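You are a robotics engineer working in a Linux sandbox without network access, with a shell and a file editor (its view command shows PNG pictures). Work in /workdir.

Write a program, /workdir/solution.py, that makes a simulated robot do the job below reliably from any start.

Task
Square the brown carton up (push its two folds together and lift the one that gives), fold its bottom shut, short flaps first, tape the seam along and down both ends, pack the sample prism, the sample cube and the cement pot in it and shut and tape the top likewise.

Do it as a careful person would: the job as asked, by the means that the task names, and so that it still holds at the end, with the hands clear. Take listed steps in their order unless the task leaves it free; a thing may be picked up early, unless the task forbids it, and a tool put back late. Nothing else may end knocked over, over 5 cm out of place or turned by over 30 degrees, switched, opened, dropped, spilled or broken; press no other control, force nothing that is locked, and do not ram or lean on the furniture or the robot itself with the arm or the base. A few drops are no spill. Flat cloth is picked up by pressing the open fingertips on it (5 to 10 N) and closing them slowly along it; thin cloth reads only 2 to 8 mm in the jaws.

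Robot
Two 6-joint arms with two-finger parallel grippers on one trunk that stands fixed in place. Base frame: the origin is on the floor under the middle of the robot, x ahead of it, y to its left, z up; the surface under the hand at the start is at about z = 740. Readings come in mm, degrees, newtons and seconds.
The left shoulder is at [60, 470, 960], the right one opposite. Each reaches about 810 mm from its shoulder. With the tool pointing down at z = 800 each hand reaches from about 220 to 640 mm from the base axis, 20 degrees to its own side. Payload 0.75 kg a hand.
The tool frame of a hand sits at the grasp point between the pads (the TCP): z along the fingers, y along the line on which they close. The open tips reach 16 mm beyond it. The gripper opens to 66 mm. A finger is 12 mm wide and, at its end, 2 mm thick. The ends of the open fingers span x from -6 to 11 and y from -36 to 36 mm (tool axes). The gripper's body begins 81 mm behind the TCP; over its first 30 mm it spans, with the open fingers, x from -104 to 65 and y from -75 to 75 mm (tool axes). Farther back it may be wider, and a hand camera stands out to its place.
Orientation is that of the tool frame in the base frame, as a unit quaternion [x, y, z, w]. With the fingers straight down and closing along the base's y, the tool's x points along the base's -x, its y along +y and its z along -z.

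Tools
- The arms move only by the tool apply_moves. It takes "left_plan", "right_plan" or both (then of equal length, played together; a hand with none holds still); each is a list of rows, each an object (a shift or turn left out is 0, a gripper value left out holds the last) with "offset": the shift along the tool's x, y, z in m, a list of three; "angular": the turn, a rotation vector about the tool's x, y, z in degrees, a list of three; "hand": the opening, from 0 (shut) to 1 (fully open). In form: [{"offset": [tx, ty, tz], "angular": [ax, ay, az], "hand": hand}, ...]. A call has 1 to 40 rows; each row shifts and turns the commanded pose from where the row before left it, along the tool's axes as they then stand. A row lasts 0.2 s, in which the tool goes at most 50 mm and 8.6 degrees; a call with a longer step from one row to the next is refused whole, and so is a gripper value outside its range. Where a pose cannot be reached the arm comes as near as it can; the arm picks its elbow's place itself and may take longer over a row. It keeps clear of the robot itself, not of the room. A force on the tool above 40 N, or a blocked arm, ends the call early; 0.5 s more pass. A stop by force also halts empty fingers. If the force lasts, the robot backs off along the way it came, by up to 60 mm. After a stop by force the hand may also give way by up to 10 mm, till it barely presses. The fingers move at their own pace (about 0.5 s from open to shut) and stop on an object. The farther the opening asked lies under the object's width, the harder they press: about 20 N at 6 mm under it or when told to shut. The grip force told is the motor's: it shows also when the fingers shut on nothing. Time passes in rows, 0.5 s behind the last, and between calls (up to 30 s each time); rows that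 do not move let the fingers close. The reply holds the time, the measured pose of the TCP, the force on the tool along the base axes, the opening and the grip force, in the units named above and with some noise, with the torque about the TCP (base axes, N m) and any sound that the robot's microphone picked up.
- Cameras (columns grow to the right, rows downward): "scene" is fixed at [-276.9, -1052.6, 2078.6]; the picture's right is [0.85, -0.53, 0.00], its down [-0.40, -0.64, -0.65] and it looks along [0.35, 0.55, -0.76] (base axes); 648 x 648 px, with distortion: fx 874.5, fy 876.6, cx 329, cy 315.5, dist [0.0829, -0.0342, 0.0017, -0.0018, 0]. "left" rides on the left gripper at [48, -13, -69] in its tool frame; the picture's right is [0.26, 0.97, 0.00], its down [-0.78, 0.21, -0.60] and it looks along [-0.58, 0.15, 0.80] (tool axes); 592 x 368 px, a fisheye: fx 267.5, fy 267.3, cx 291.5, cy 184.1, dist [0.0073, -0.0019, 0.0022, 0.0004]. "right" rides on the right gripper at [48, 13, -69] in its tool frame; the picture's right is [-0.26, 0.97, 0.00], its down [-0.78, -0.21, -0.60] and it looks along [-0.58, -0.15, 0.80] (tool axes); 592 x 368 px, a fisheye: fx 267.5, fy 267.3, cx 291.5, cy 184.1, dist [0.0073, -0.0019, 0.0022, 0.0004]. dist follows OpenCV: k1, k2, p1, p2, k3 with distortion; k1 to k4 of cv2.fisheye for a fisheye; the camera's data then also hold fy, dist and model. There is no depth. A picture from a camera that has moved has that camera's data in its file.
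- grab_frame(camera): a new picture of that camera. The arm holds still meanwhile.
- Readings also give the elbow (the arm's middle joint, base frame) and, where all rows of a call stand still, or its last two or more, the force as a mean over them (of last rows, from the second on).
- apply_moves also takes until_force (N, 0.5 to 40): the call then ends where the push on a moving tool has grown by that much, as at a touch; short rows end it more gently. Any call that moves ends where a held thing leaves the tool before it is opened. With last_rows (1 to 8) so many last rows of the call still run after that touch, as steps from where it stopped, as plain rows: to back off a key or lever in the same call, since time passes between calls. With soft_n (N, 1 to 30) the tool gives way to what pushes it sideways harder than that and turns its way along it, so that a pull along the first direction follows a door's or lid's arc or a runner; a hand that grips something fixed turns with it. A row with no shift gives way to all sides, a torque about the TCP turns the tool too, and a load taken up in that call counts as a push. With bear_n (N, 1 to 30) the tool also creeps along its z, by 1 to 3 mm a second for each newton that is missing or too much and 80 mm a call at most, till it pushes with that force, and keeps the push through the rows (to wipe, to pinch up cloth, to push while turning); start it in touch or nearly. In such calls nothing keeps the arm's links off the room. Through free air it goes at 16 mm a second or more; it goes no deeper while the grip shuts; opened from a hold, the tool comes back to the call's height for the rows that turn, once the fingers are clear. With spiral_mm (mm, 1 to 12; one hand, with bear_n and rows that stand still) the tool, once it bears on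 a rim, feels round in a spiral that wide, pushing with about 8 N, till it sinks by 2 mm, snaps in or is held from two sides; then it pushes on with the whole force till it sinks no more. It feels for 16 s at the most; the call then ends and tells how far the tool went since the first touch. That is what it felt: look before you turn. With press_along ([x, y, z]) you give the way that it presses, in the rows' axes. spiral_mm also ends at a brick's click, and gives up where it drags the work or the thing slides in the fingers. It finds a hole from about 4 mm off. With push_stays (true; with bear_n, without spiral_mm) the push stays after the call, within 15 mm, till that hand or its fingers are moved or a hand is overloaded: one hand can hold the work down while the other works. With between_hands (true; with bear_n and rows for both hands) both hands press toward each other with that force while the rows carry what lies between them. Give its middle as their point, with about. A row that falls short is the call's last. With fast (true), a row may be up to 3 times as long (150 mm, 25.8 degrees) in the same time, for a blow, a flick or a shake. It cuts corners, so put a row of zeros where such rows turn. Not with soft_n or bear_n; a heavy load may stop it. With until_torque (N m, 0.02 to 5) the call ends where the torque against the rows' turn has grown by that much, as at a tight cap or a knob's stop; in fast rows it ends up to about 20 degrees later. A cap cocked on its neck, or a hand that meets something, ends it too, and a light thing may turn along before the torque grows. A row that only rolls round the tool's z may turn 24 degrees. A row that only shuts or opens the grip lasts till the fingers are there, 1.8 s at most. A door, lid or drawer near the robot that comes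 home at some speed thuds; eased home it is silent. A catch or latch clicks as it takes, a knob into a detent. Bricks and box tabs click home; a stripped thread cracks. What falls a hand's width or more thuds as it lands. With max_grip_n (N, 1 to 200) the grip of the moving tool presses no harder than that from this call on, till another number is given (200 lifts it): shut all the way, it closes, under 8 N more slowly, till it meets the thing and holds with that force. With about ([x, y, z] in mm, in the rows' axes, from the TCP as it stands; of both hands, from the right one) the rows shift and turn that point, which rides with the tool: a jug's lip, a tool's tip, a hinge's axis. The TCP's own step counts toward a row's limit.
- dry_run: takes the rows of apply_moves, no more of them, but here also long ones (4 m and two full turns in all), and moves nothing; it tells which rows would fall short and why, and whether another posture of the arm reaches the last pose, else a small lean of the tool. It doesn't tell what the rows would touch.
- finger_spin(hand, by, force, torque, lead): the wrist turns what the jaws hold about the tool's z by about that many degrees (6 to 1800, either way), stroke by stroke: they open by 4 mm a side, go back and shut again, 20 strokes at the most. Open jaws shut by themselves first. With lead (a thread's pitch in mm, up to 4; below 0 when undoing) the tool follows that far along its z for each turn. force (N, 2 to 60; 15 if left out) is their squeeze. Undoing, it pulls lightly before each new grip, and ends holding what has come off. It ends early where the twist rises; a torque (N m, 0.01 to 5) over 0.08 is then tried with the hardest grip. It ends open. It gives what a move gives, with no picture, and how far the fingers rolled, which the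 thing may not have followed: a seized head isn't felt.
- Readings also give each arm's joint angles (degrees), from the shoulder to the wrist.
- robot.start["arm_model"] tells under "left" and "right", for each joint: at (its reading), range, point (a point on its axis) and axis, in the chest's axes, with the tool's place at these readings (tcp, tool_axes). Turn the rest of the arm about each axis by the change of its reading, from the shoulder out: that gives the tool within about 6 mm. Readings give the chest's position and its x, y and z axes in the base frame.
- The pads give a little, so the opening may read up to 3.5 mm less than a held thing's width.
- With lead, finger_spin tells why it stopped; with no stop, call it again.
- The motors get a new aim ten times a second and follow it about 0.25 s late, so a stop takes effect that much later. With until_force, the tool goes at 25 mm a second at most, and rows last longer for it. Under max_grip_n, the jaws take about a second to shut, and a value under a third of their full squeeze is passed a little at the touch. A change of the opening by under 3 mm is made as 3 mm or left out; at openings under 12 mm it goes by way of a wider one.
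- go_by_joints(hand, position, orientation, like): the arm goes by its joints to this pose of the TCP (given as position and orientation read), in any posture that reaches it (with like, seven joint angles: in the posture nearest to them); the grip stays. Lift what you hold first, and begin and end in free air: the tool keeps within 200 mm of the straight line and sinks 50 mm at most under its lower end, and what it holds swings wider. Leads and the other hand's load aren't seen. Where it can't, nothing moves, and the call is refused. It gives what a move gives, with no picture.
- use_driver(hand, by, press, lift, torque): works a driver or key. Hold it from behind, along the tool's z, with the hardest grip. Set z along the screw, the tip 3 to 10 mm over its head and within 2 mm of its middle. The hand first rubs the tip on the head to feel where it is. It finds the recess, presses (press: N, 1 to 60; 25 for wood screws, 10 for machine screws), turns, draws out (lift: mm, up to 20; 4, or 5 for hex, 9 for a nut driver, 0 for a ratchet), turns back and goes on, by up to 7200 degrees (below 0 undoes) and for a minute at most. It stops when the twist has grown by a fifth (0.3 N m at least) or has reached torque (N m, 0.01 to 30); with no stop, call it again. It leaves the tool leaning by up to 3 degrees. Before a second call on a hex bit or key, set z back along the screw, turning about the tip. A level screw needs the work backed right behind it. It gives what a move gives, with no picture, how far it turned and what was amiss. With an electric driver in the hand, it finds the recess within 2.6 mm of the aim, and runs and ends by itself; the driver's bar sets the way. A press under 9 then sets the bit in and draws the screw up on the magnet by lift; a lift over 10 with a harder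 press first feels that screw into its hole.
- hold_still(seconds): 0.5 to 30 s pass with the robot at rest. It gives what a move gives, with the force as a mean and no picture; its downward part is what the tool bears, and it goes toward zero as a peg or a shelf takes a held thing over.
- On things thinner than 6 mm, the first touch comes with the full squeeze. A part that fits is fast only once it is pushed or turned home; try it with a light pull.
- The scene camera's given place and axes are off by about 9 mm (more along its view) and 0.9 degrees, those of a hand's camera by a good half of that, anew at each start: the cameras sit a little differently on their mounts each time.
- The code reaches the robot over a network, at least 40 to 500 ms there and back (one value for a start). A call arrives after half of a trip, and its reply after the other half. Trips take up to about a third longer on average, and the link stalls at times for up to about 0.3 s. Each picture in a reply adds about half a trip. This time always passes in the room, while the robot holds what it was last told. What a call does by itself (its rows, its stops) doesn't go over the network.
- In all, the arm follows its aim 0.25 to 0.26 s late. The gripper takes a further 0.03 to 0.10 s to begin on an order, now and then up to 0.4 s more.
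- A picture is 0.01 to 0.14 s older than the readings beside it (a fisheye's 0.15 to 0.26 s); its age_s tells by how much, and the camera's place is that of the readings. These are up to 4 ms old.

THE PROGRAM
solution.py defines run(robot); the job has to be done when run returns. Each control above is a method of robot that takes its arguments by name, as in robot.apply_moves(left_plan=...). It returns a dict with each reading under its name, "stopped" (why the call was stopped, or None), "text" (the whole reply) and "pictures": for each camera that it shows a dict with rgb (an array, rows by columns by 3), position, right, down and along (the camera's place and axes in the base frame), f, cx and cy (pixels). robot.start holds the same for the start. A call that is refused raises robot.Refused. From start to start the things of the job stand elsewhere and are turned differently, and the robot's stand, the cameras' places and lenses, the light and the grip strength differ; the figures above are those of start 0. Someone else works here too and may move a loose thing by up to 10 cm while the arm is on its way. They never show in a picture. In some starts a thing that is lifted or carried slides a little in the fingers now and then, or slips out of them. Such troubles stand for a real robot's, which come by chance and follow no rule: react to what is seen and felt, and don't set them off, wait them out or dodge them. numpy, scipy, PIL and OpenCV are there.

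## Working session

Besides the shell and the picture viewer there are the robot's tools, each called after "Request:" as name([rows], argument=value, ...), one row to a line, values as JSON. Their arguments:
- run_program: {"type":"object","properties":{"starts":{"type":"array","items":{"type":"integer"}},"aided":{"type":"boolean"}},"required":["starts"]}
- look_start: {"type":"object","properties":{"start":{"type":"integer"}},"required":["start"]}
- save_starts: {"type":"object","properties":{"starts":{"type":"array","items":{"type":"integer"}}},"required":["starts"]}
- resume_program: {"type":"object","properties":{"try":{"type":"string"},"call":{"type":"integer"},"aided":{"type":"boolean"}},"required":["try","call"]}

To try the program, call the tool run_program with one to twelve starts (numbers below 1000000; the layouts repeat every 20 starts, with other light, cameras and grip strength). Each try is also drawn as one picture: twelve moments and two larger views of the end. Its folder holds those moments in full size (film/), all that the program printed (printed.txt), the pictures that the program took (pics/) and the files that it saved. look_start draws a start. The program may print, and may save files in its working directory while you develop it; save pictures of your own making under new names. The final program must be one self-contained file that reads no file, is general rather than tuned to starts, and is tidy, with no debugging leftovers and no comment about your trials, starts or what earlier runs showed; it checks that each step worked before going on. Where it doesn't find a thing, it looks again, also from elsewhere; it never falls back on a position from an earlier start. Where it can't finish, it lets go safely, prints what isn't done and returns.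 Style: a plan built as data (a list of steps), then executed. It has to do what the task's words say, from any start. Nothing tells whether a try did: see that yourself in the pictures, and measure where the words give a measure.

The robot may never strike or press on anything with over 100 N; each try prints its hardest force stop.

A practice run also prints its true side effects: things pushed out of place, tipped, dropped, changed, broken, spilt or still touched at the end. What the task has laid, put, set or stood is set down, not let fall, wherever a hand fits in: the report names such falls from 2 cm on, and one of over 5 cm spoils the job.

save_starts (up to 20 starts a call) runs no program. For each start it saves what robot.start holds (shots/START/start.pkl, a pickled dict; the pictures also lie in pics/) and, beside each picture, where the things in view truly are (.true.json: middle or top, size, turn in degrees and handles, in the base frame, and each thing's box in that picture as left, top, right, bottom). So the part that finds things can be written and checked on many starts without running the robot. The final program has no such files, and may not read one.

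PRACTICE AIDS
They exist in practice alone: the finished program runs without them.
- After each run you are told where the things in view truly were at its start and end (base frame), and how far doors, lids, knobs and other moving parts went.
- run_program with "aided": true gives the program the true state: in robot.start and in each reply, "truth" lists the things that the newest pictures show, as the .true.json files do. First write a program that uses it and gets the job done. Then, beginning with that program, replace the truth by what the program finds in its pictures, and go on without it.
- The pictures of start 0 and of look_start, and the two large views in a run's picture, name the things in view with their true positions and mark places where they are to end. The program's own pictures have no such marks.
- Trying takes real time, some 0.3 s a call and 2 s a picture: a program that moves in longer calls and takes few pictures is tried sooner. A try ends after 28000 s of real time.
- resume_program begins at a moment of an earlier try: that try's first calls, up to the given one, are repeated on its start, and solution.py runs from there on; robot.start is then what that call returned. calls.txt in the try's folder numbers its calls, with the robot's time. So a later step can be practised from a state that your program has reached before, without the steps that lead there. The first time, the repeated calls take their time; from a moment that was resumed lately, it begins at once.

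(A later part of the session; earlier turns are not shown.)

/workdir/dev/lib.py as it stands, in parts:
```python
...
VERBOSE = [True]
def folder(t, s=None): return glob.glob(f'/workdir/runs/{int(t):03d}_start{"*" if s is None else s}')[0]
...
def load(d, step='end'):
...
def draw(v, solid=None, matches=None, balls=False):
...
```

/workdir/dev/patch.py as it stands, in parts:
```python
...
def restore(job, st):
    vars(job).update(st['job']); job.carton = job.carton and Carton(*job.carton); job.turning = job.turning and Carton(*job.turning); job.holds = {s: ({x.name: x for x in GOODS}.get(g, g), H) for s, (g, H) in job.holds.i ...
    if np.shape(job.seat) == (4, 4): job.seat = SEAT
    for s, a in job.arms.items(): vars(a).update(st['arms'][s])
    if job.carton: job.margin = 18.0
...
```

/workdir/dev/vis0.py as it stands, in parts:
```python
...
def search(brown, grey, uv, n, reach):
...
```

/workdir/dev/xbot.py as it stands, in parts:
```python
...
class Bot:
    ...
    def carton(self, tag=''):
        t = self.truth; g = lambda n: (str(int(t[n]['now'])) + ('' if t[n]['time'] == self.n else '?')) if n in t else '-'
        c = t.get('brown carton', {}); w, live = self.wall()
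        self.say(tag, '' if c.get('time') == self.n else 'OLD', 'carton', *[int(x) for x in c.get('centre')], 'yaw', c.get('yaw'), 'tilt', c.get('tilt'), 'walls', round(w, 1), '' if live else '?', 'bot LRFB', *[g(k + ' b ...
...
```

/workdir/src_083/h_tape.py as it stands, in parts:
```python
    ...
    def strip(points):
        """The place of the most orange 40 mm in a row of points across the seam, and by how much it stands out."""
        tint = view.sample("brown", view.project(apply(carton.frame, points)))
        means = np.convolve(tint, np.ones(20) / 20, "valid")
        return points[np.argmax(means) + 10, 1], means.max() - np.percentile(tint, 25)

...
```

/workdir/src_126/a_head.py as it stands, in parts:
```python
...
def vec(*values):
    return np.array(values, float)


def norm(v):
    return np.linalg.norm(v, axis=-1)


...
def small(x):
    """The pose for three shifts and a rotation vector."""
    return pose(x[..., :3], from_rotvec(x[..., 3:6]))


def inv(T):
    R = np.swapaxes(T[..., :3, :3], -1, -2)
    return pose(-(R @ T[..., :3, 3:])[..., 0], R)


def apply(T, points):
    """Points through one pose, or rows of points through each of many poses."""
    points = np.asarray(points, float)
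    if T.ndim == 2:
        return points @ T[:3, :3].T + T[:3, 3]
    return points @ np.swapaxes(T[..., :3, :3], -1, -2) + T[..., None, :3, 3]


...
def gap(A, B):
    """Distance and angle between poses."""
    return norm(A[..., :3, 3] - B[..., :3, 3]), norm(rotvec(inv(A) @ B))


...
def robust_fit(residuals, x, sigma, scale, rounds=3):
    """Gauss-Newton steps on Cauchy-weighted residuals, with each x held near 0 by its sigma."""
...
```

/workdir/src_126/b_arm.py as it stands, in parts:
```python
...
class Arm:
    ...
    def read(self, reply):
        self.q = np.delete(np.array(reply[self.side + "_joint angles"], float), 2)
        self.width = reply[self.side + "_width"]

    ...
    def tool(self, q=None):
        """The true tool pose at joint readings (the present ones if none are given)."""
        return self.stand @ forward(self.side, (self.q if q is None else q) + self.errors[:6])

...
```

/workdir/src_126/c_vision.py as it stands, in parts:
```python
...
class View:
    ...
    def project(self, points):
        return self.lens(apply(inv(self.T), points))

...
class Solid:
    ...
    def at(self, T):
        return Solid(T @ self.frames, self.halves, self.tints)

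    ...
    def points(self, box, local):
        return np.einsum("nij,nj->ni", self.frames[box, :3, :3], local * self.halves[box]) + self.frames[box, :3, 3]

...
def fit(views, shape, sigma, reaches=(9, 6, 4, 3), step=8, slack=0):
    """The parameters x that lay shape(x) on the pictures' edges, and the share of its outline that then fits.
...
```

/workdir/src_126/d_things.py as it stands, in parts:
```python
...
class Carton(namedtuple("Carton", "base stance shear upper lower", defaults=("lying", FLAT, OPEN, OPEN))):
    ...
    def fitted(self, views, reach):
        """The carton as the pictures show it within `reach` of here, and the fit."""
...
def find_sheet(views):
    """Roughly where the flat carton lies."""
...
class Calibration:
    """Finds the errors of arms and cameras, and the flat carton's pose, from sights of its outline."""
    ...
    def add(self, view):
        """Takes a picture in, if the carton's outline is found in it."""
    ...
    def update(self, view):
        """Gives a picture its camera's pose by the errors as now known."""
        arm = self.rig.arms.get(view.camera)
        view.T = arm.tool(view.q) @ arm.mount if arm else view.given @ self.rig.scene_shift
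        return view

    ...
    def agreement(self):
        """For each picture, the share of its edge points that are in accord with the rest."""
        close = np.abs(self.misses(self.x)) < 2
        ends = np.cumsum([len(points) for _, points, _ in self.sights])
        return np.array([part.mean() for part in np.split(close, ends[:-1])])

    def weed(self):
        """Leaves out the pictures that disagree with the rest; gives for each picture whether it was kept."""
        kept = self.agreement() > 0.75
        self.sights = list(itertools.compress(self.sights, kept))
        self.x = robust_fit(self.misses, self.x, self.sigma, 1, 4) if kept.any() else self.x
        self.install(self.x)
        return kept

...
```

View /workdir/tmp/s.png

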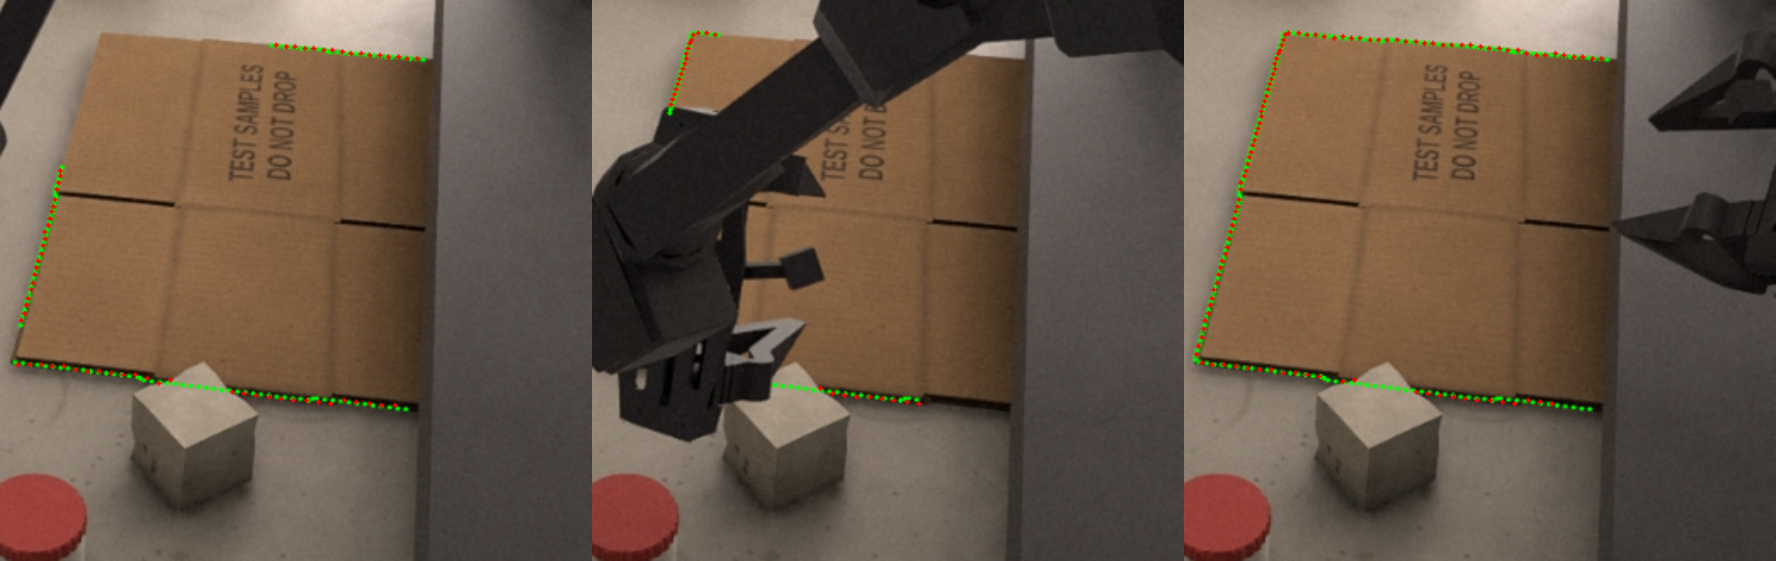

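```bash
cd /workdir; cat > tmp/t.py <<'EOF'
import os; os.environ['OMP_NUM_THREADS']='1'
exec(open('/workdir/dev/lib.py').read())
import sys
VERBOSE[0]=False
dirs=sorted(glob.glob('/workdir/runs/127_*')+glob.glob('/workdir/runs/118_*')+glob.glob('/workdir/runs/120_*'))
for d in dirs[int(sys.argv[1])::2]:
    D=pickle.load(open(d+'/dev.pkl','rb'))
    sts=[s for s in D['states'] if s[0].startswith('centre')]
    if not sts: continue
    job,views=load(d,'survey'); sheet=job.carton.base; solid0=job.carton.solid; sights=[]
    for v in [v for v in views if v.camera=='scene' and v.step=='calibrate']:
        v.T=eye=v.given@job.scene_shift
        f=fit([v], lambda x: solid0.at(eye @ small(x) @ inv(eye)), (15, 15, 15, 4, 4, 4), (14, 10, 6, 4, 3))
        if f.share>=0.7 and f.count>=40: m=f.matches[0]; sights.append((v,solid0.points(m.box,m.local),m))
    def misses(x):
        for v,_,_ in sights: v.T=v.given@small(x)
        return np.concatenate([((v.project(p)-m.uv)*m.normal).sum(1) for v,p,m in sights])
    tests=[]
    for s in (sts[0],[s for s in sts if 'top' in s[0]][:1]):
        s=s[0] if isinstance(s,list) and s else s
        if not s: continue
        restore(job,pickle.loads(s[2])); tests.append((job.carton,[v for v in views if v.camera=='scene' and v.n<=s[1]][-1]))
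    out=d[14:17]+':'+d[23:]
    for k in (1,0.5,0.33,0.2):
        x=np.zeros(6)
        for scale in (20,4,1,1): x=robust_fit(misses,x,k*vec(9,9,14,1,1,1),scale,2)
        out+=f' | {norm(x[:3]):2.0f}'
        for c,v in tests:
            v.T=v.given@small(x); c2,f=c.fitted([v],18); out+=f' {gap(c.frame,c2.frame)[0]:2.0f}/{f.share*100:3.0f}'
    print(out,flush=True)
EOF
(timeout 500 python3 tmp/t.py 0 > tmp/a.txt 2>&1 &  timeout 500 python3 tmp/t.py 1 > tmp/b.txt 2>&1; wait); sort tmp/a.txt tmp/b.txt | cut -c1-150
```

```text
118:62 |  9  3/ 95  2/ 97 |  8  3/ 94  2/ 99 |  8  3/ 96  2/ 97 |  7  3/ 96  2/100
118:63 | 13  1/ 99  0/ 97 |  7  0/ 99  0/ 98 |  5  0/ 99  0/ 99 |  4  0/ 99  0/ 99
118:65 | 18  0/ 99  2/100 | 17  0/ 99  2/100 | 17  0/ 99  2/ 99 | 16  0/ 99  2/ 99
118:67 | 14  0/ 99  0/ 97 | 10  1/ 99  1/ 98 |  8  1/ 99  1/ 98 |  7  1/ 98  1/ 98
118:71 | 11  0/ 89  2/ 94 | 10  0/ 88  3/ 92 |  8  0/ 90  3/ 94 |  6  1/ 92  3/ 92
118:82 | 12  2/ 86  3/ 93 | 11  3/ 86  3/ 95 | 11  3/ 86  3/ 95 | 10  3/ 86  4/ 94
118:83 |  8  1/ 90  1/ 75 |  8  1/ 93  1/ 75 |  8  1/ 92  1/ 75 |  8  2/ 89  1/ 75
118:91 |  9  1/ 89  2/100 |  9  1/ 91  2/100 |  8  1/ 89  2/100 |  8  1/ 89  2/100
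120:79 |  9  1/100  2/ 98 |  9  1/100  2/ 98 |  9  1/100  2/ 98 |  9  1/100  2/ 98
120:81 | 10  1/ 84  0/100 |  9  1/ 83  0/100 |  7  1/ 82  0/100 |  4  1/ 76  0/100
120:86 | 11  1/ 94  2/ 91 |  9  1/ 95  2/ 91 |  7  1/ 94  1/ 91 |  6  1/ 94  1/ 91
120:87 | 15  4/ 87  5/ 87 | 14  4/ 85  5/ 88 | 14  4/ 84  5/ 87 | 13  3/ 85  5/ 86
120:88 |  7  2/ 95  2/ 98 |  6  2/ 95  2/ 98 |  6  2/ 95  2/ 98 |  5  1/ 94  2/ 97
120:89 | 14  1/ 97  2/ 96 | 14  1/ 97  2/ 96 | 13  1/ 97  2/ 96 | 13  1/ 97  2/ 96
120:90 | 13  1/ 77  1/100 | 13  1/ 77  1/100 | 13  1/ 77  1/100 | 12  0/ 76  1/100
120:92 |  8  2/ 89  1/ 95 |  6  2/ 89  1/ 94 |  6  2/ 89  1/ 94 |  5  1/ 87  0/ 94
120:93 |  9  1/ 92  1/ 94 |  8  1/ 91  2/ 93 |  7  1/ 92  4/ 90 |  5  1/ 93  4/ 90
120:94 |  9  1/ 96  0/100 |  9  1/ 96  0/100 |  8  1/ 96  1/100 |  8  1/ 96  0/100
120:95 |  9  2/ 99  1/100 |  7  2/ 99  1/100 |  6  2/ 99  1/100 |  5  1/ 99  0/100
127:103 | 16  1/ 93 | 13  1/ 92 | 10  1/ 95 |  5  1/ 97
```

```bash
cd /workdir; cat > tmp/t.py <<'EOF'
exec(open('/workdir/dev/lib.py').read())
VERBOSE[0]=False
job,views=load(folder(127),'calibrate')
vs=[v for v in views if v.step=='calibrate']
job.scene_shift=np.eye(4)
for v in vs:
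    a=job.arms.get(v.camera); v.T=a.tool(v.q)@a.mount if a else v.given
sheet=find_sheet(vs[:1]*2+vs[:3]); C=Calibration(job,sheet)
for v in vs:
    ok=C.add(C.update(v))
    if v.camera=='scene' or v is vs[-2] or v is vs[2]: print(v.n,v.camera,ok,np.round(C.x[36:],1))
print(np.round(C.agreement(),2)); C.weed(); print(np.round(C.x[36:],1))
ims=[]
for v,p,m in C.sights:
    if v.camera=='scene':
        r=((C.update(v).project(apply(C.sheet,p))-m.uv)*m.normal).sum(1); print(v.n,len(r),np.round(r,1)[::2])
        ims.append(cv2.resize(draw(v,None,m)[230:560,300:648],None,fx=1.7,fy=1.7))
cv2.imwrite('/workdir/tmp/s.png',np.hstack(ims))
pickle.dump((C.sights,C.x,C.guess),open('/workdir/tmp/cal.pkl','wb'))
EOF
timeout 500 python3 tmp/t.py
```

```text
5 scene True [  0.2 -37.8 -59.4  -1.7  -0.2   0.2   2.9   5.4  -1.9]
14 right True [ -0.6 -38.4 -57.5  -1.7   0.2   0.5  -2.6   3.3  -2.4]
25 scene False [ -0.9 -43.3 -49.9  -1.7   0.2   0.5   0.8  -5.4  -2.4]
32 scene True [ -1.6 -46.7 -51.3  -1.8   0.2   0.5   2.1  -6.3  -2.4]
132 right True [ -0.5 -46.6 -50.2  -1.8   0.4   0.7  -3.4  -7.5  -2.7]
136 scene True [ -0.8 -46.5 -49.7  -1.8   0.4   0.7  -3.4  -7.5  -2.7]
[0.9  1.   1.   1.   0.97 1.   0.97 1.   1.   1.   0.99 1.   0.93 0.99 1.   1.   1.   1.   1.   1.   1.   0.86 1.   1.   0.96]
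[  0.5 -52.  -55.6  -2.    0.4   0.7  -3.3  -7.4  -2.8]
5 139 [ 0.4  2.7 -0.2 -0.5 -0.6  0.5 -0.1 -0.1  0.  -0.1 -0.1 -0.1  2.5 -2.4  0.6  0.5  0.4  0.3  0.7  2.3  1.8  2.6 -1.5 -0.6  0.2  1.   1.8  2.7 -0.  -0.  -0.   0.1  0.   0.1  0.1  0.1  0.   0.2  0.1  0.   0.1 -0.4 -0.2
 -0.1 -1.5 -0.   0.3  0.1  0.1  0.4  0.3 -0.   0.3  0.2 -0.1 -0.   0.2  0.3  0.2 -0.   0.   0.  -0.1  0.  -0.4  0.1  0.  -0.  -0.2  0.1]
32 118 [-0.3 -0.2 -0.6 -0.7 -0.7 -0.2 -0.1 -0.1 -0.5 -0.5 -0.2 -0.1 -2.7  0.4  0.   0.3  0.9 -1.2  0.5 -0.5  0.5  0.2  0.   0.1  0.3  0.1 -0.   0.  -0.3  0.  -0.2 -0.4 -0.1 -0.4 -0.1  0.1  0.1 -0.1  0.3  0.3  0.4  0.3  0.
  0.1  0.6  0.2  0.   0.2  0.1  0.1  0.2  0.  -0.   0.3  0.1 -0.2  0.4  0.3 -0. ]
136 75 [ 1.9  2.8 -0.4 -0.4 -0.6 -0.1 -0.1 -0.1 -0.2 -2.1  0.4  0.3 -0.3 -0.   0.  -0.1  0.   0.   0.1  0.5  0.   0.1  0.1 -0.1 -0.   0.1 -0.3 -0.2 -0.3  0.1 -0.  -0.1 -0.   0.2  0.   0.1  0.   0. ]
```

```bash
cd /workdir; cat > tmp/t.py <<'EOF'
import os; os.environ['OMP_NUM_THREADS']='1'
exec(open('/workdir/dev/lib.py').read())
import sys
VERBOSE[0]=False
for t,s in eval(sys.argv[1]):
  d=folder(t,s); D=pickle.load(open(d+'/dev.pkl','rb')); out=f'{t}:{s}'
  for k in eval(sys.argv[2]):
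    job,views=load(d,'calibrate')
    vs=[v for v in views if v.step=='calibrate']; job.scene_shift=np.eye(4)
    for v in vs:
        a=job.arms.get(v.camera); v.T=a.tool(v.q)@a.mount if a else v.given
    C=Calibration(job,find_sheet(vs[:1]*2+vs[:3])); C.sigma[36:42]*=k
    for v in vs: C.add(C.update(v))
    kept=C.weed(); x=C.x[36:42].copy(); shift=job.scene_shift
    tr=vs[0].truth.get('inside top') or [v for v in views if 'inside top' in v.truth][0].truth['inside top']
    out+=f' | k{k} {np.round(x[:3])} kept {kept[0]},{kept[-1]},{kept.mean():.2f} sheet {np.round(apply(C.sheet,(0,0,0))[:2])}'
    st=[s_ for s_ in D['states'] if s_[0].startswith('centre')][0]; restore(job,pickle.loads(st[2])); v=[v for v in views if v.camera=='scene' and v.n<=st[1]][-1]
    v.T=v.given@shift; c2,f=job.carton.fitted([v],18); out+=f' {gap(job.carton.frame,c2.frame)[0]:2.0f}/{f.share*100:3.0f}'
  print(out,flush=True)
EOF
(timeout 560 python3 tmp/t.py "[(127,103)]" "(0.6,0.4,0.25)" > tmp/a.txt 2>&1; timeout 400 python3 tmp/t.py "[(118,63),(118,83),(120,87)]" "(1,0.4)" >> tmp/a.txt 2>&1) &  timeout 560 python3 tmp/t.py "[(118,65),(120,81),(120,89),(120,86),(118,67)]" "(1,0.4)" > tmp/b.txt 2>&1; wait; cat tmp/a.txt tmp/b.txt | cut -c1-260
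```

```text
Traceback (most recent call last):
  File "/workdir/tmp/t.py", line 15, in <module>
    tr=vs[0].truth.get('inside top') or [v for v in views if 'inside top' in v.truth][0].truth['inside top']
                                        ~~~~~~~~~~~~~~~~~~~~~~~~~~~~~~~~~~~~~~~~~~~~~^^^
IndexError: list index out of range
Traceback (most recent call last):
  File "/workdir/tmp/t.py", line 15, in <module>
    tr=vs[0].truth.get('inside top') or [v for v in views if 'inside top' in v.truth][0].truth['inside top']
                                        ~~~~~~~~~~~~~~~~~~~~~~~~~~~~~~~~~~~~~~~~~~~~~^^^
IndexError: list index out of range
Traceback (most recent call last):
  File "/workdir/tmp/t.py", line 15, in <module>
    tr=vs[0].truth.get('inside top') or [v for v in views if 'inside top' in v.truth][0].truth['inside top']
                                        ~~~~~~~~~~~~~~~~~~~~~~~~~~~~~~~~~~~~~~~~~~~~~^^^
IndexError: list index out of range
```

```bash
cd /workdir; sed -i '/^    tr=vs/d' tmp/t.py; (timeout 560 python3 tmp/t.py "[(127,103)]" "(0.6,0.4,0.25)" > tmp/a.txt 2>&1; timeout 400 python3 tmp/t.py "[(118,63),(118,83),(120,87)]" "(1,0.4)" >> tmp/a.txt 2>&1) &  timeout 560 python3 tmp/t.py "[(118,65),(120,81),(120,89),(120,86),(118,67)]" "(1,0.4)" > tmp/b.txt 2>&1; wait; cat tmp/a.txt tmp/b.txt | cut -c1-260
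```

```text
127:103 | k0.6 [ -1. -38. -44.] kept True,True,1.00 sheet [288. -75.]  5/ 82 | k0.4 [ -3. -10. -11.] kept True,True,1.00 sheet [287. -75.]  4/ 92 | k0.25 [-1. -4. -4.] kept True,True,1.00 sheet [287. -75.]  4/ 93
118:63 | k1 [14. -1. -1.] kept True,True,0.96 sheet [288. -78.]  1/ 98 | k0.4 [ 5. -1.  1.] kept True,True,0.96 sheet [289. -75.]  2/ 99
118:83 | k1 [-0. -1.  8.] kept True,True,1.00 sheet [286. -78.]  1/ 93 | k0.4 [ 0. -1.  7.] kept True,True,1.00 sheet [287. -78.]  1/ 92
120:87 | k1 [-7. 11. -9.] kept True,True,1.00 sheet [ 315. -143.]  4/ 87 | k0.4 [-4.  6. -7.] kept True,True,1.00 sheet [ 313. -146.]  4/ 84
118:65 | k1 [ 4. -7. 16.] kept True,True,1.00 sheet [ 283. -157.]  0/ 99 | k0.4 [ 2. -4. 14.] kept True,True,1.00 sheet [ 281. -155.]  3/ 99
120:81 | k1 [-8. -7. -2.] kept True,True,1.00 sheet [ 398. -166.]  1/ 84 | k0.4 [-4. -4. -2.] kept True,True,1.00 sheet [ 399. -167.]  2/ 78
120:89 | k1 [ 3. -8. 10.] kept True,True,1.00 sheet [ 361. -143.]  1/ 97 | k0.4 [ 0. -6.  7.] kept True,True,1.00 sheet [ 360. -147.]  3/ 96
120:86 | k1 [5. 3. 3.] kept True,True,1.00 sheet [405. -77.]  0/ 94 | k0.4 [3. 2. 3.] kept True,True,1.00 sheet [406. -76.]  2/ 94
118:67 | k1 [-11.  -4.  -8.] kept True,True,1.00 sheet [ 317. -142.]  0/ 99 | k0.4 [-4. -1. -7.] kept True,True,1.00 sheet [ 317. -143.]  1/ 99
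```

```bash
cd /workdir; sed -i 's/C.sigma\[36:42\]\*=k/C.sigma[36:39]*=k/' tmp/t.py; (timeout 560 python3 tmp/t.py "[(127,103)]" "(0.4,0.3)" > tmp/a.txt 2>&1; timeout 400 python3 tmp/t.py "[(118,63),(118,83),(120,87)]" "(0.35,)" >> tmp/a.txt 2>&1) &  timeout 560 python3 tmp/t.py "[(118,65),(120,81),(120,89),(120,86),(118,67)]" "(0.35,)" > tmp/b.txt 2>&1; wait; cat tmp/a.txt tmp/b.txt | cut -c1-260
```

```text
127:103 | k0.4 [ -4. -11. -11.] kept True,True,1.00 sheet [286. -75.]  4/ 89 | k0.3 [-3. -6. -5.] kept True,True,1.00 sheet [285. -75.]  4/ 93
118:63 | k0.35 [ 3. -1.  2.] kept True,True,0.96 sheet [288. -77.]  0/ 99
118:83 | k0.35 [-1. -1.  6.] kept True,True,1.00 sheet [287. -80.]  2/ 90
120:87 | k0.35 [-3.  6. -7.] kept True,True,1.00 sheet [ 314. -147.]  5/ 85
118:65 | k0.35 [ 2. -3. 14.] kept True,True,1.00 sheet [ 281. -154.]  4/ 99
120:81 | k0.35 [-3. -4. -1.] kept True,True,1.00 sheet [ 399. -167.]  2/ 78
120:89 | k0.35 [ 0. -4.  8.] kept True,True,1.00 sheet [ 360. -147.]  4/ 95
120:86 | k0.35 [2. 2. 3.] kept True,True,1.00 sheet [406. -77.]  1/ 95
118:67 | k0.35 [-3. -1. -7.] kept True,True,1.00 sheet [ 316. -143.]  2/ 99
```

```bash
cd /workdir; grep -n "glance_at_carton\|measure_carton(\|look_round_carton(" src/*.py | cut -c1-150; python3 - <<'EOF'
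import re,glob,numpy as np
num=lambda s:[float(x) for x in re.findall(r'-?\d+\.?\d*',s)]
R=[]
for f in glob.glob('runs/118_*/log.txt')+glob.glob('runs/120_*/log.txt'):
  last=None
  for l in open(f):
    if '=====' in l: step=l.split('clock')[0].split('=====')[1].strip(); continue
    m=re.search(r'carton (?:bottom up|upright) \[.*?\] (\S+) shear (\S+).*\((\d+), \'(\w*)\', (\d+), ([\d.]+)\)',l)
    if m and l.split()[0]!=last:
        last=l.split()[0]
        if len(m[4])==1 and step.startswith('shut'): R.append((step,m[4],int(m[5]),float(m[6])))
for k in sorted({r[:2] for r in R}):
    print(k,sorted(r[3] for r in R if r[:2]==k)[:14],len([r for r in R if r[:2]==k]))
EOF
```

```text
src/e_job.py:98:    def measure_carton(self, *hands, guesses=None, least=25):
src/e_job.py:117:    def glance_at_carton(self, *hands):
src/e_job.py:120:            self.measure_carton(*hands, least=55)
src/e_job.py:122:    def look_round_carton(self, sides=SIDES, guesses=None):
src/e_job.py:129:                return self.measure_carton(*sides, guesses=guesses)
src/e_job.py:143:                self.measure_carton(*targets)
src/e_job.py:145:                self.look_round_carton(tuple(targets))
src/g_carton.py:20:    views = job.look_round_carton(guesses=guesses)
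src/g_carton.py:87:        job.measure_carton(*grips)
src/g_carton.py:222:    job.measure_carton(*SIDES)
src/g_carton.py:242:    job.look_round_carton()
src/g_carton.py:353:    job.glance_at_carton(*SIDES)
src/g_carton.py:370:    views = job.look_round_carton(("right",))
src/h_tape.py:289:    job.glance_at_carton("left")
src/h_tape.py:322:    views = job.measure_carton(*SIDES)
src/z_plan.py:77:            job.look_round_carton(("right",))
('shut bottom', 'l') [0.91] 1
('shut bottom', 'r') [0.81, 0.83, 0.83, 0.86, 0.89, 0.9, 0.94, 0.94, 0.94, 0.94, 0.95, 0.95, 0.96, 0.96] 19
('shut top', 'l') [0.38, 0.59, 0.74, 0.74, 0.75, 0.89, 0.9, 0.92, 0.93, 0.93, 0.94, 0.94, 0.95, 0.95] 28
('shut top', 'r') [0.9, 0.92, 0.92, 0.94, 0.95, 0.95, 0.95, 0.95, 0.95, 0.96, 0.96, 0.96, 0.96, 0.97] 39
```

```bash
cd /workdir && ls && diff -rq src src_126; cmp solution.py final_126.py; wc -l src/*; grep -n "class Calibration" -A120 src/d_things.py
```

```text
dev
final_119.py
final_126.py
pics
runs
shots
solution.py
src
src_083
src_095
src_111
src_115
src_118
src_119
src_120
src_126
start0
tmp
   162 src/a_head.py
   460 src/b_arm.py
   303 src/c_vision.py
   320 src/d_things.py
   210 src/e_job.py
   331 src/f_goods.py
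   438 src/g_carton.py
   373 src/h_tape.py
   109 src/z_plan.py
  2706 total
238:class Calibration:
239-    """Finds the errors of arms and cameras, and the flat carton's pose, from sights of its outline."""
240-
241-    def __init__(self, rig, sheet):
242-        self.rig, self.guess, self.sheet, self.sights = rig, sheet, sheet, []
243-        self.x = np.zeros(45)
244-        self.sigma = np.r_[ERROR_SPREAD, ERROR_SPREAD, 9, 9, 14, 1, 1, 1, 40, 40, 6]
245-
246-    def add(self, view):
247-        """Takes a picture in, if the carton's outline is found in it."""
248-        solid = Carton(self.sheet).solid
249-        eye = pose(view.T[:3, 3], view.T[:3, :3])
250-        reach = 9 if view.fisheye else 2.5
251-        turns = grid(span(reach, reach / 10), span(reach, reach / 10), span(6, 3))
252-        moves = eye @ pose(NONE, from_rotvec(turns)) @ inv(eye)
253-        solid = solid.at(moves[sweep([view], solid, moves)])
254-        found = fit([view], lambda x: solid.at(eye @ small(x) @ inv(eye)), (15, 15, 15, 4, 4, 4), (14, 10, 6, 4, 3))
255-        if found.share < 0.7 or found.count < 40:
256-            return False
257-        m = found.matches[0]
258-        self.sights.append((view, apply(inv(self.sheet), Carton(self.sheet).solid.points(m.box, m.local)), m))
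259-        for scale in (20, 4, 1):
260-            self.x = robust_fit(self.misses, self.x, self.sigma, scale, 2)
261-        self.install(self.x)
262-        return True
263-
264-    def install(self, x):
265-        for arm, errors in zip(self.rig.arms.values(), (x[:18], x[18:36])):
266-            if not np.array_equal(errors, arm.errors):
267-                arm.set_errors(errors)
268-        self.rig.scene_shift, self.sheet = small(x[36:42]), nudged(self.guess, x[42:])
269-
270-    def update(self, view):
271-        """Gives a picture its camera's pose by the errors as now known."""
272-        arm = self.rig.arms.get(view.camera)
273-        view.T = arm.tool(view.q) @ arm.mount if arm else view.given @ self.rig.scene_shift
274-        return view
275-
276-    def misses(self, x):
277-        self.install(x)
278-        return np.concatenate([((self.update(view).project(apply(self.sheet, points)) - m.uv) * m.normal).sum(1)
279-                               for view, points, m in self.sights])
280-
281-    def agreement(self):
282-        """For each picture, the share of its edge points that are in accord with the rest."""
283-        close = np.abs(self.misses(self.x)) < 2
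284-        ends = np.cumsum([len(points) for _, points, _ in self.sights])
285-        return np.array([part.mean() for part in np.split(close, ends[:-1])])
286-
287-    def weed(self):
288-        """Leaves out the pictures that disagree with the rest; gives for each picture whether it was kept."""
289-        kept = self.agreement() > 0.75
290-        self.sights = list(itertools.compress(self.sights, kept))
291-        self.x = robust_fit(self.misses, self.x, self.sigma, 1, 4) if kept.any() else self.x
292-        self.install(self.x)
293-        return kept
294-
295-    def more_in_sight(self, scene):
296-        """Whether the arms now leave the scene camera a part of the outline that none of its pictures has shown."""
297-        solid, now = Carton(self.sheet).solid, copy(scene)
298-        now.hiding = np.vstack([arm.bulk(False) for arm in self.rig.arms.values()])
299-        line = outline_in(now, solid, 12)
300-        points = solid.points(line.box, line.local)
301-        for view, _, _ in self.sights:
302-            points = points[~view.sees(points)] if view.camera == scene.camera else points
303-        return len(points) > 8
304-
305-    def postures(self, side):
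306-        """Joint angles from which a hand sees the carton, each as unlike the earlier ones as can be."""
307-        middle = apply(self.sheet, (HALF_WIDE + 50 * SIGN[side], 0, 0))
308-        places = middle + grid(span(210, 70), span(280, 70), (200, 270, 340))
309-        places = places[(norm(places - middle) < 400) & (norm(places - middle) > 240)]
310-        q, _ = self.rig.viewpoints(side, middle, places, room=45)
311-        q = q[(np.abs(q[:, 3]) < 115) & (np.abs(q[:, 5]) < 150)]
312-        weights = vec(2, 2, 1.5, 1, 1, 0.6)
313-        novelty = norm((q - HOME) * weights)
314-        chosen = q[np.argmin(novelty)]
315-        while True:
316-            yield chosen
317-            novelty = np.minimum(novelty, norm((q - chosen) * weights))
318-            chosen = q[np.argmax(novelty)]
319-
320-
```

```bash
cd /workdir && cat src/e_job.py
```

```text
# ------------------------------------------------------------------------------ what is known

GOODS_PLANE = TopView((190, 760), (-200, 440), 3)
# Where the cameras look for the goods and for the gun, and from above where.
GOODS_OUTLOOKS = (((320, 20), (300, 50)), ((310, 230), (290, 240)), ((530, 240), (480, 260)),
                  ((560, 50), (470, 120)), ((430, 140), (390, 170)))
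GUN_OUTLOOKS = (((450, -560), (400, -500)), ((450, -620), (400, -700)))
FALLEN_GUN_OUTLOOKS = (((260, -470), (400, -560)), ((340, -330), (350, -480)))


class Job(Rig):
    """The rig with what is known of the things."""

    def __init__(self, robot):
        super().__init__(robot)
        self.left, self.right = self.arms.values()
        self.unknown = {}                               # regions in which things may stand unseen
        self.edges = None                               # the table's least x and greatest y
        self.carton = None
        self.places = {}                                # of the goods on the table
        self.taken_from = None                          # the place of the good that was lifted last
        self.barred = []                                # boxes in which the held good has met something
        self.doubted = set()                            # the goods that have once been missed at their places
        self.packed = {}                                # of the goods in the carton, in its base's frame
        self.gun = self.gun_home = None                 # where the gun lies, and where it lay at first
        self.holds = {}                                 # of held things, in the tool frame
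        self.seat = None                                # how the held gun sits between the pads
        self.turning = None                             # the other stance that the carton may have while it is turned
        self.pressing = False                           # whether the left hand holds the long flaps shut

    def obstacles(self):
        boxes = {**super().obstacles(), **self.unknown}
        boxes.update({good.name: good.solid.bounds(self.places[good.name]) for good in GOODS if good.name in self.places})
        if self.carton:
            boxes["carton"] = self.carton.bounds
        if self.gun is not None:
            boxes["gun"] = GUN.bounds(self.gun)
        return boxes

    def forget_hold(self, side):
        arm = self.arms[side]
        arm.load, arm.contact, arm.cargo = (0.0, NONE), FINGERTIP, np.zeros((0, 4))
        del self.holds[side]

    def spot(self, stance):
        """The base pose at which both arms can work on the carton in a stance."""
        x = np.clip(self.edges[0] + 85, 332, 345)
        if stance == "lying":
            gun, half = GUN.bounds(self.gun_home)
            return level(x, np.clip(gun[1, 3] + np.abs(gun[1, :3]) @ half + 355, -140, -70), TABLE, -90)
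        return level(x, -130, TABLE, -90) if stance == "bottom up" else level(x - 3, -80, TABLE, -90)

    def tour(self, side, outlooks, attempt, height=1065):
        """Pictures of the table from above; each further attempt looks from other places."""
        aside = 70 * min(attempt, 1) * heading(100 + 130 * attempt)
        if attempt:
            self.go_home(side)
        views = [self.look("scene")]
        for target, wish in outlooks:
            try:
                views.append(self.look_at(side, vec(*target, TABLE), vec(*wish, height) + aside))
            except Trouble:
                continue
        return views

    def find_goods(self, goods):
        for good in goods:
            self.places.pop(good.name, None)
        self.unknown["low"] = (pose((500, 0, TABLE)), vec(500, 900, 60))
        self.grip("left", 1)
        for attempt, least in enumerate((0.57, 0.51, 0.45)):
            views = self.tour("left", GOODS_OUTLOOKS, attempt)
            self.edges = self.edges or find_table_edges(views)
            for good in goods:
                others = [(other, self.places[other.name]) for other in GOODS if other.name in self.places]
                place = None if good.name in self.places else find_good(views, good, GOODS_PLANE, others, least)
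                if place is not None:
                    self.places[good.name] = place
                    truth_place(good.name, place)  #dev
            missing = [good.name for good in goods if good.name not in self.places]
            if not missing:
                del self.unknown["low"]
                return
        raise Trouble(f"the {' and the '.join(missing)} cannot be found")

    def find_gun(self):
        self.grip("right", 1)
        fallen = self.gun_home is not None
        for attempt in range(3):
            views = self.tour("right", GUN_OUTLOOKS + FALLEN_GUN_OUTLOOKS * fallen, attempt, 1065 + 45 * fallen)
            place = find_gun(views, fallen)
            if place is not None and box_distance(*self.carton.bounds, apply(place, ROLL)) > 0:
                self.gun = place
                truth_place('blue tape gun', place)  #dev
                return
        raise Trouble("the tape gun cannot be found")

    def measure_carton(self, *hands, guesses=None, least=25):
        """Measures the carton with the scene camera and the cameras of hands, as they stand; gives the pictures."""
        views = [self.look(camera) for camera in ("scene",) + hands]
        best, rating, share = None, 0, 0
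        for reach in (18, 130):
            for guess in guesses or [self.carton]:
                carton, found = guess.fitted(views, reach)
                truth_carton(carton, found, reach, hands)  #dev
                expected = not guesses and gap(carton.frame, guess.frame)[0] < 8
                found = found._replace(share=found.share + 0.1 * expected)
                if found.count > least and merit(found, 0.58) > 1.05 * rating:
                    best, rating, share = carton, merit(found, 0.58), found.share
            if share > 0.78:
                break
        if best is None:
            raise Trouble("the carton is not to be seen as expected")
        self.carton = best
        return views

    def glance_at_carton(self, *hands):
        """Measures a carton that a hand holds in its place, if enough of it is in sight."""
        with suppress(Trouble):
            self.measure_carton(*hands, least=55)

    def look_round_carton(self, sides=SIDES, guesses=None):
        """Measures the carton from well above its ends."""
        centre = (guesses or [self.carton])[0].frame[:3, 3]
        for attempt in range(2):
            for side in sides:
                self.face(side, centre, centre + (60 * attempt, -(230 - 70 * attempt) * SIGN[side], 300))
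            try:
                return self.measure_carton(*sides, guesses=guesses)
            except Trouble:
                if attempt:
                    raise

    def approach(self, poses, opening=0, wrist_up=False):
        """Takes hands to poses(carton), and measures the carton from there until it stays as expected."""
        for _ in range(3):
            before, targets = self.carton.frame, poses(self.carton)
            for side, T in targets.items():
                if opening is not None and abs(self.arms[side].width / 66 - opening) > 0.1:
                    self.grip(side, opening)
                self.travel(side, T, wrist_up)
            try:
                self.measure_carton(*targets)
            except Trouble:
                self.look_round_carton(tuple(targets))
                continue
            distance, angle = gap(before, self.carton.frame)
            if distance < 15 and angle < 6:
                return
        raise Trouble("the carton does not stay in its place")

    def carton_centred(self, slack=1.0):
        distance, angle = gap(self.carton.base, self.spot(self.carton.stance))
        return distance < 27 * slack and angle < 10 * slack

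    def approach_at_spot(self, poses, opening=0):
        self.approach(poses, opening)
        if not self.carton_centred(1.5):
            raise Trouble("the carton has been moved off its spot")


def calibrate(job):
    """Finds the flat carton, and by many looks at it the errors of arms and cameras."""
    job.unknown["beyond"] = (pose((650, 0, 870)), vec(200, 900, 140))
    for side, arm in job.arms.items():
        job.swing(side, np.maximum(arm.q - (0, 12, 0, 0, 0, 0), LIMITS[:, 0] + 5))
    job.go_home()
    views = [job.look("scene")]
    for side in SIDES:
        views.append(job.look_at(side, vec(380, -180 - 60 * SIGN[side], TABLE), vec(300, -180 - 150 * SIGN[side], 1180)))
        job.go_home(side)
    sheet = find_sheet(views[:1] * 2 + views)
    far = apply(sheet, grid((-120, 290), (142,), (0,)))[:, 0].max()
    job.unknown = {"beyond": (pose((far + 300, -250, 870)), vec(300, 350, 140)), "low": (pose((500, 0, TABLE)), vec(500, 900, 60))}
    calibration = Calibration(job, sheet)
    for view in views:
        calibration.add(calibration.update(view))
    for side in SIDES:
        sights = 0
        for q in itertools.islice(calibration.postures(side), 18):
            try:
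                job.travel(side, q)
            except Trouble:
                continue
            sights += calibration.add(job.look(side))
            if calibration.more_in_sight(views[0]):
                calibration.add(job.look("scene"))
            if sights == 10:
                break
        job.go_home(side)
        if sights < 6:
            raise Trouble(f"the {side} camera has too few sights of the carton")
    calibration.add(job.look("scene"))
    agreement = calibration.agreement()  #dev
    kept = calibration.weed()
    log('agreement', agreement.min(), agreement.mean(), len(agreement), 'errors', job.left.errors, job.right.errors, calibration.x[36:])  #dev
    if not (kept[0] and kept[-1] and kept.mean() > 0.85):
        raise Trouble("the sights of the carton disagree")
    job.carton, job.margin = Carton(calibration.sheet), 18.0
    truth_carton(job.carton)  #dev


def survey(job):
    job.find_goods(GOODS)
    job.go_home("left")
    job.find_gun()
    job.gun_home = job.gun
    job.go_home("right")
```

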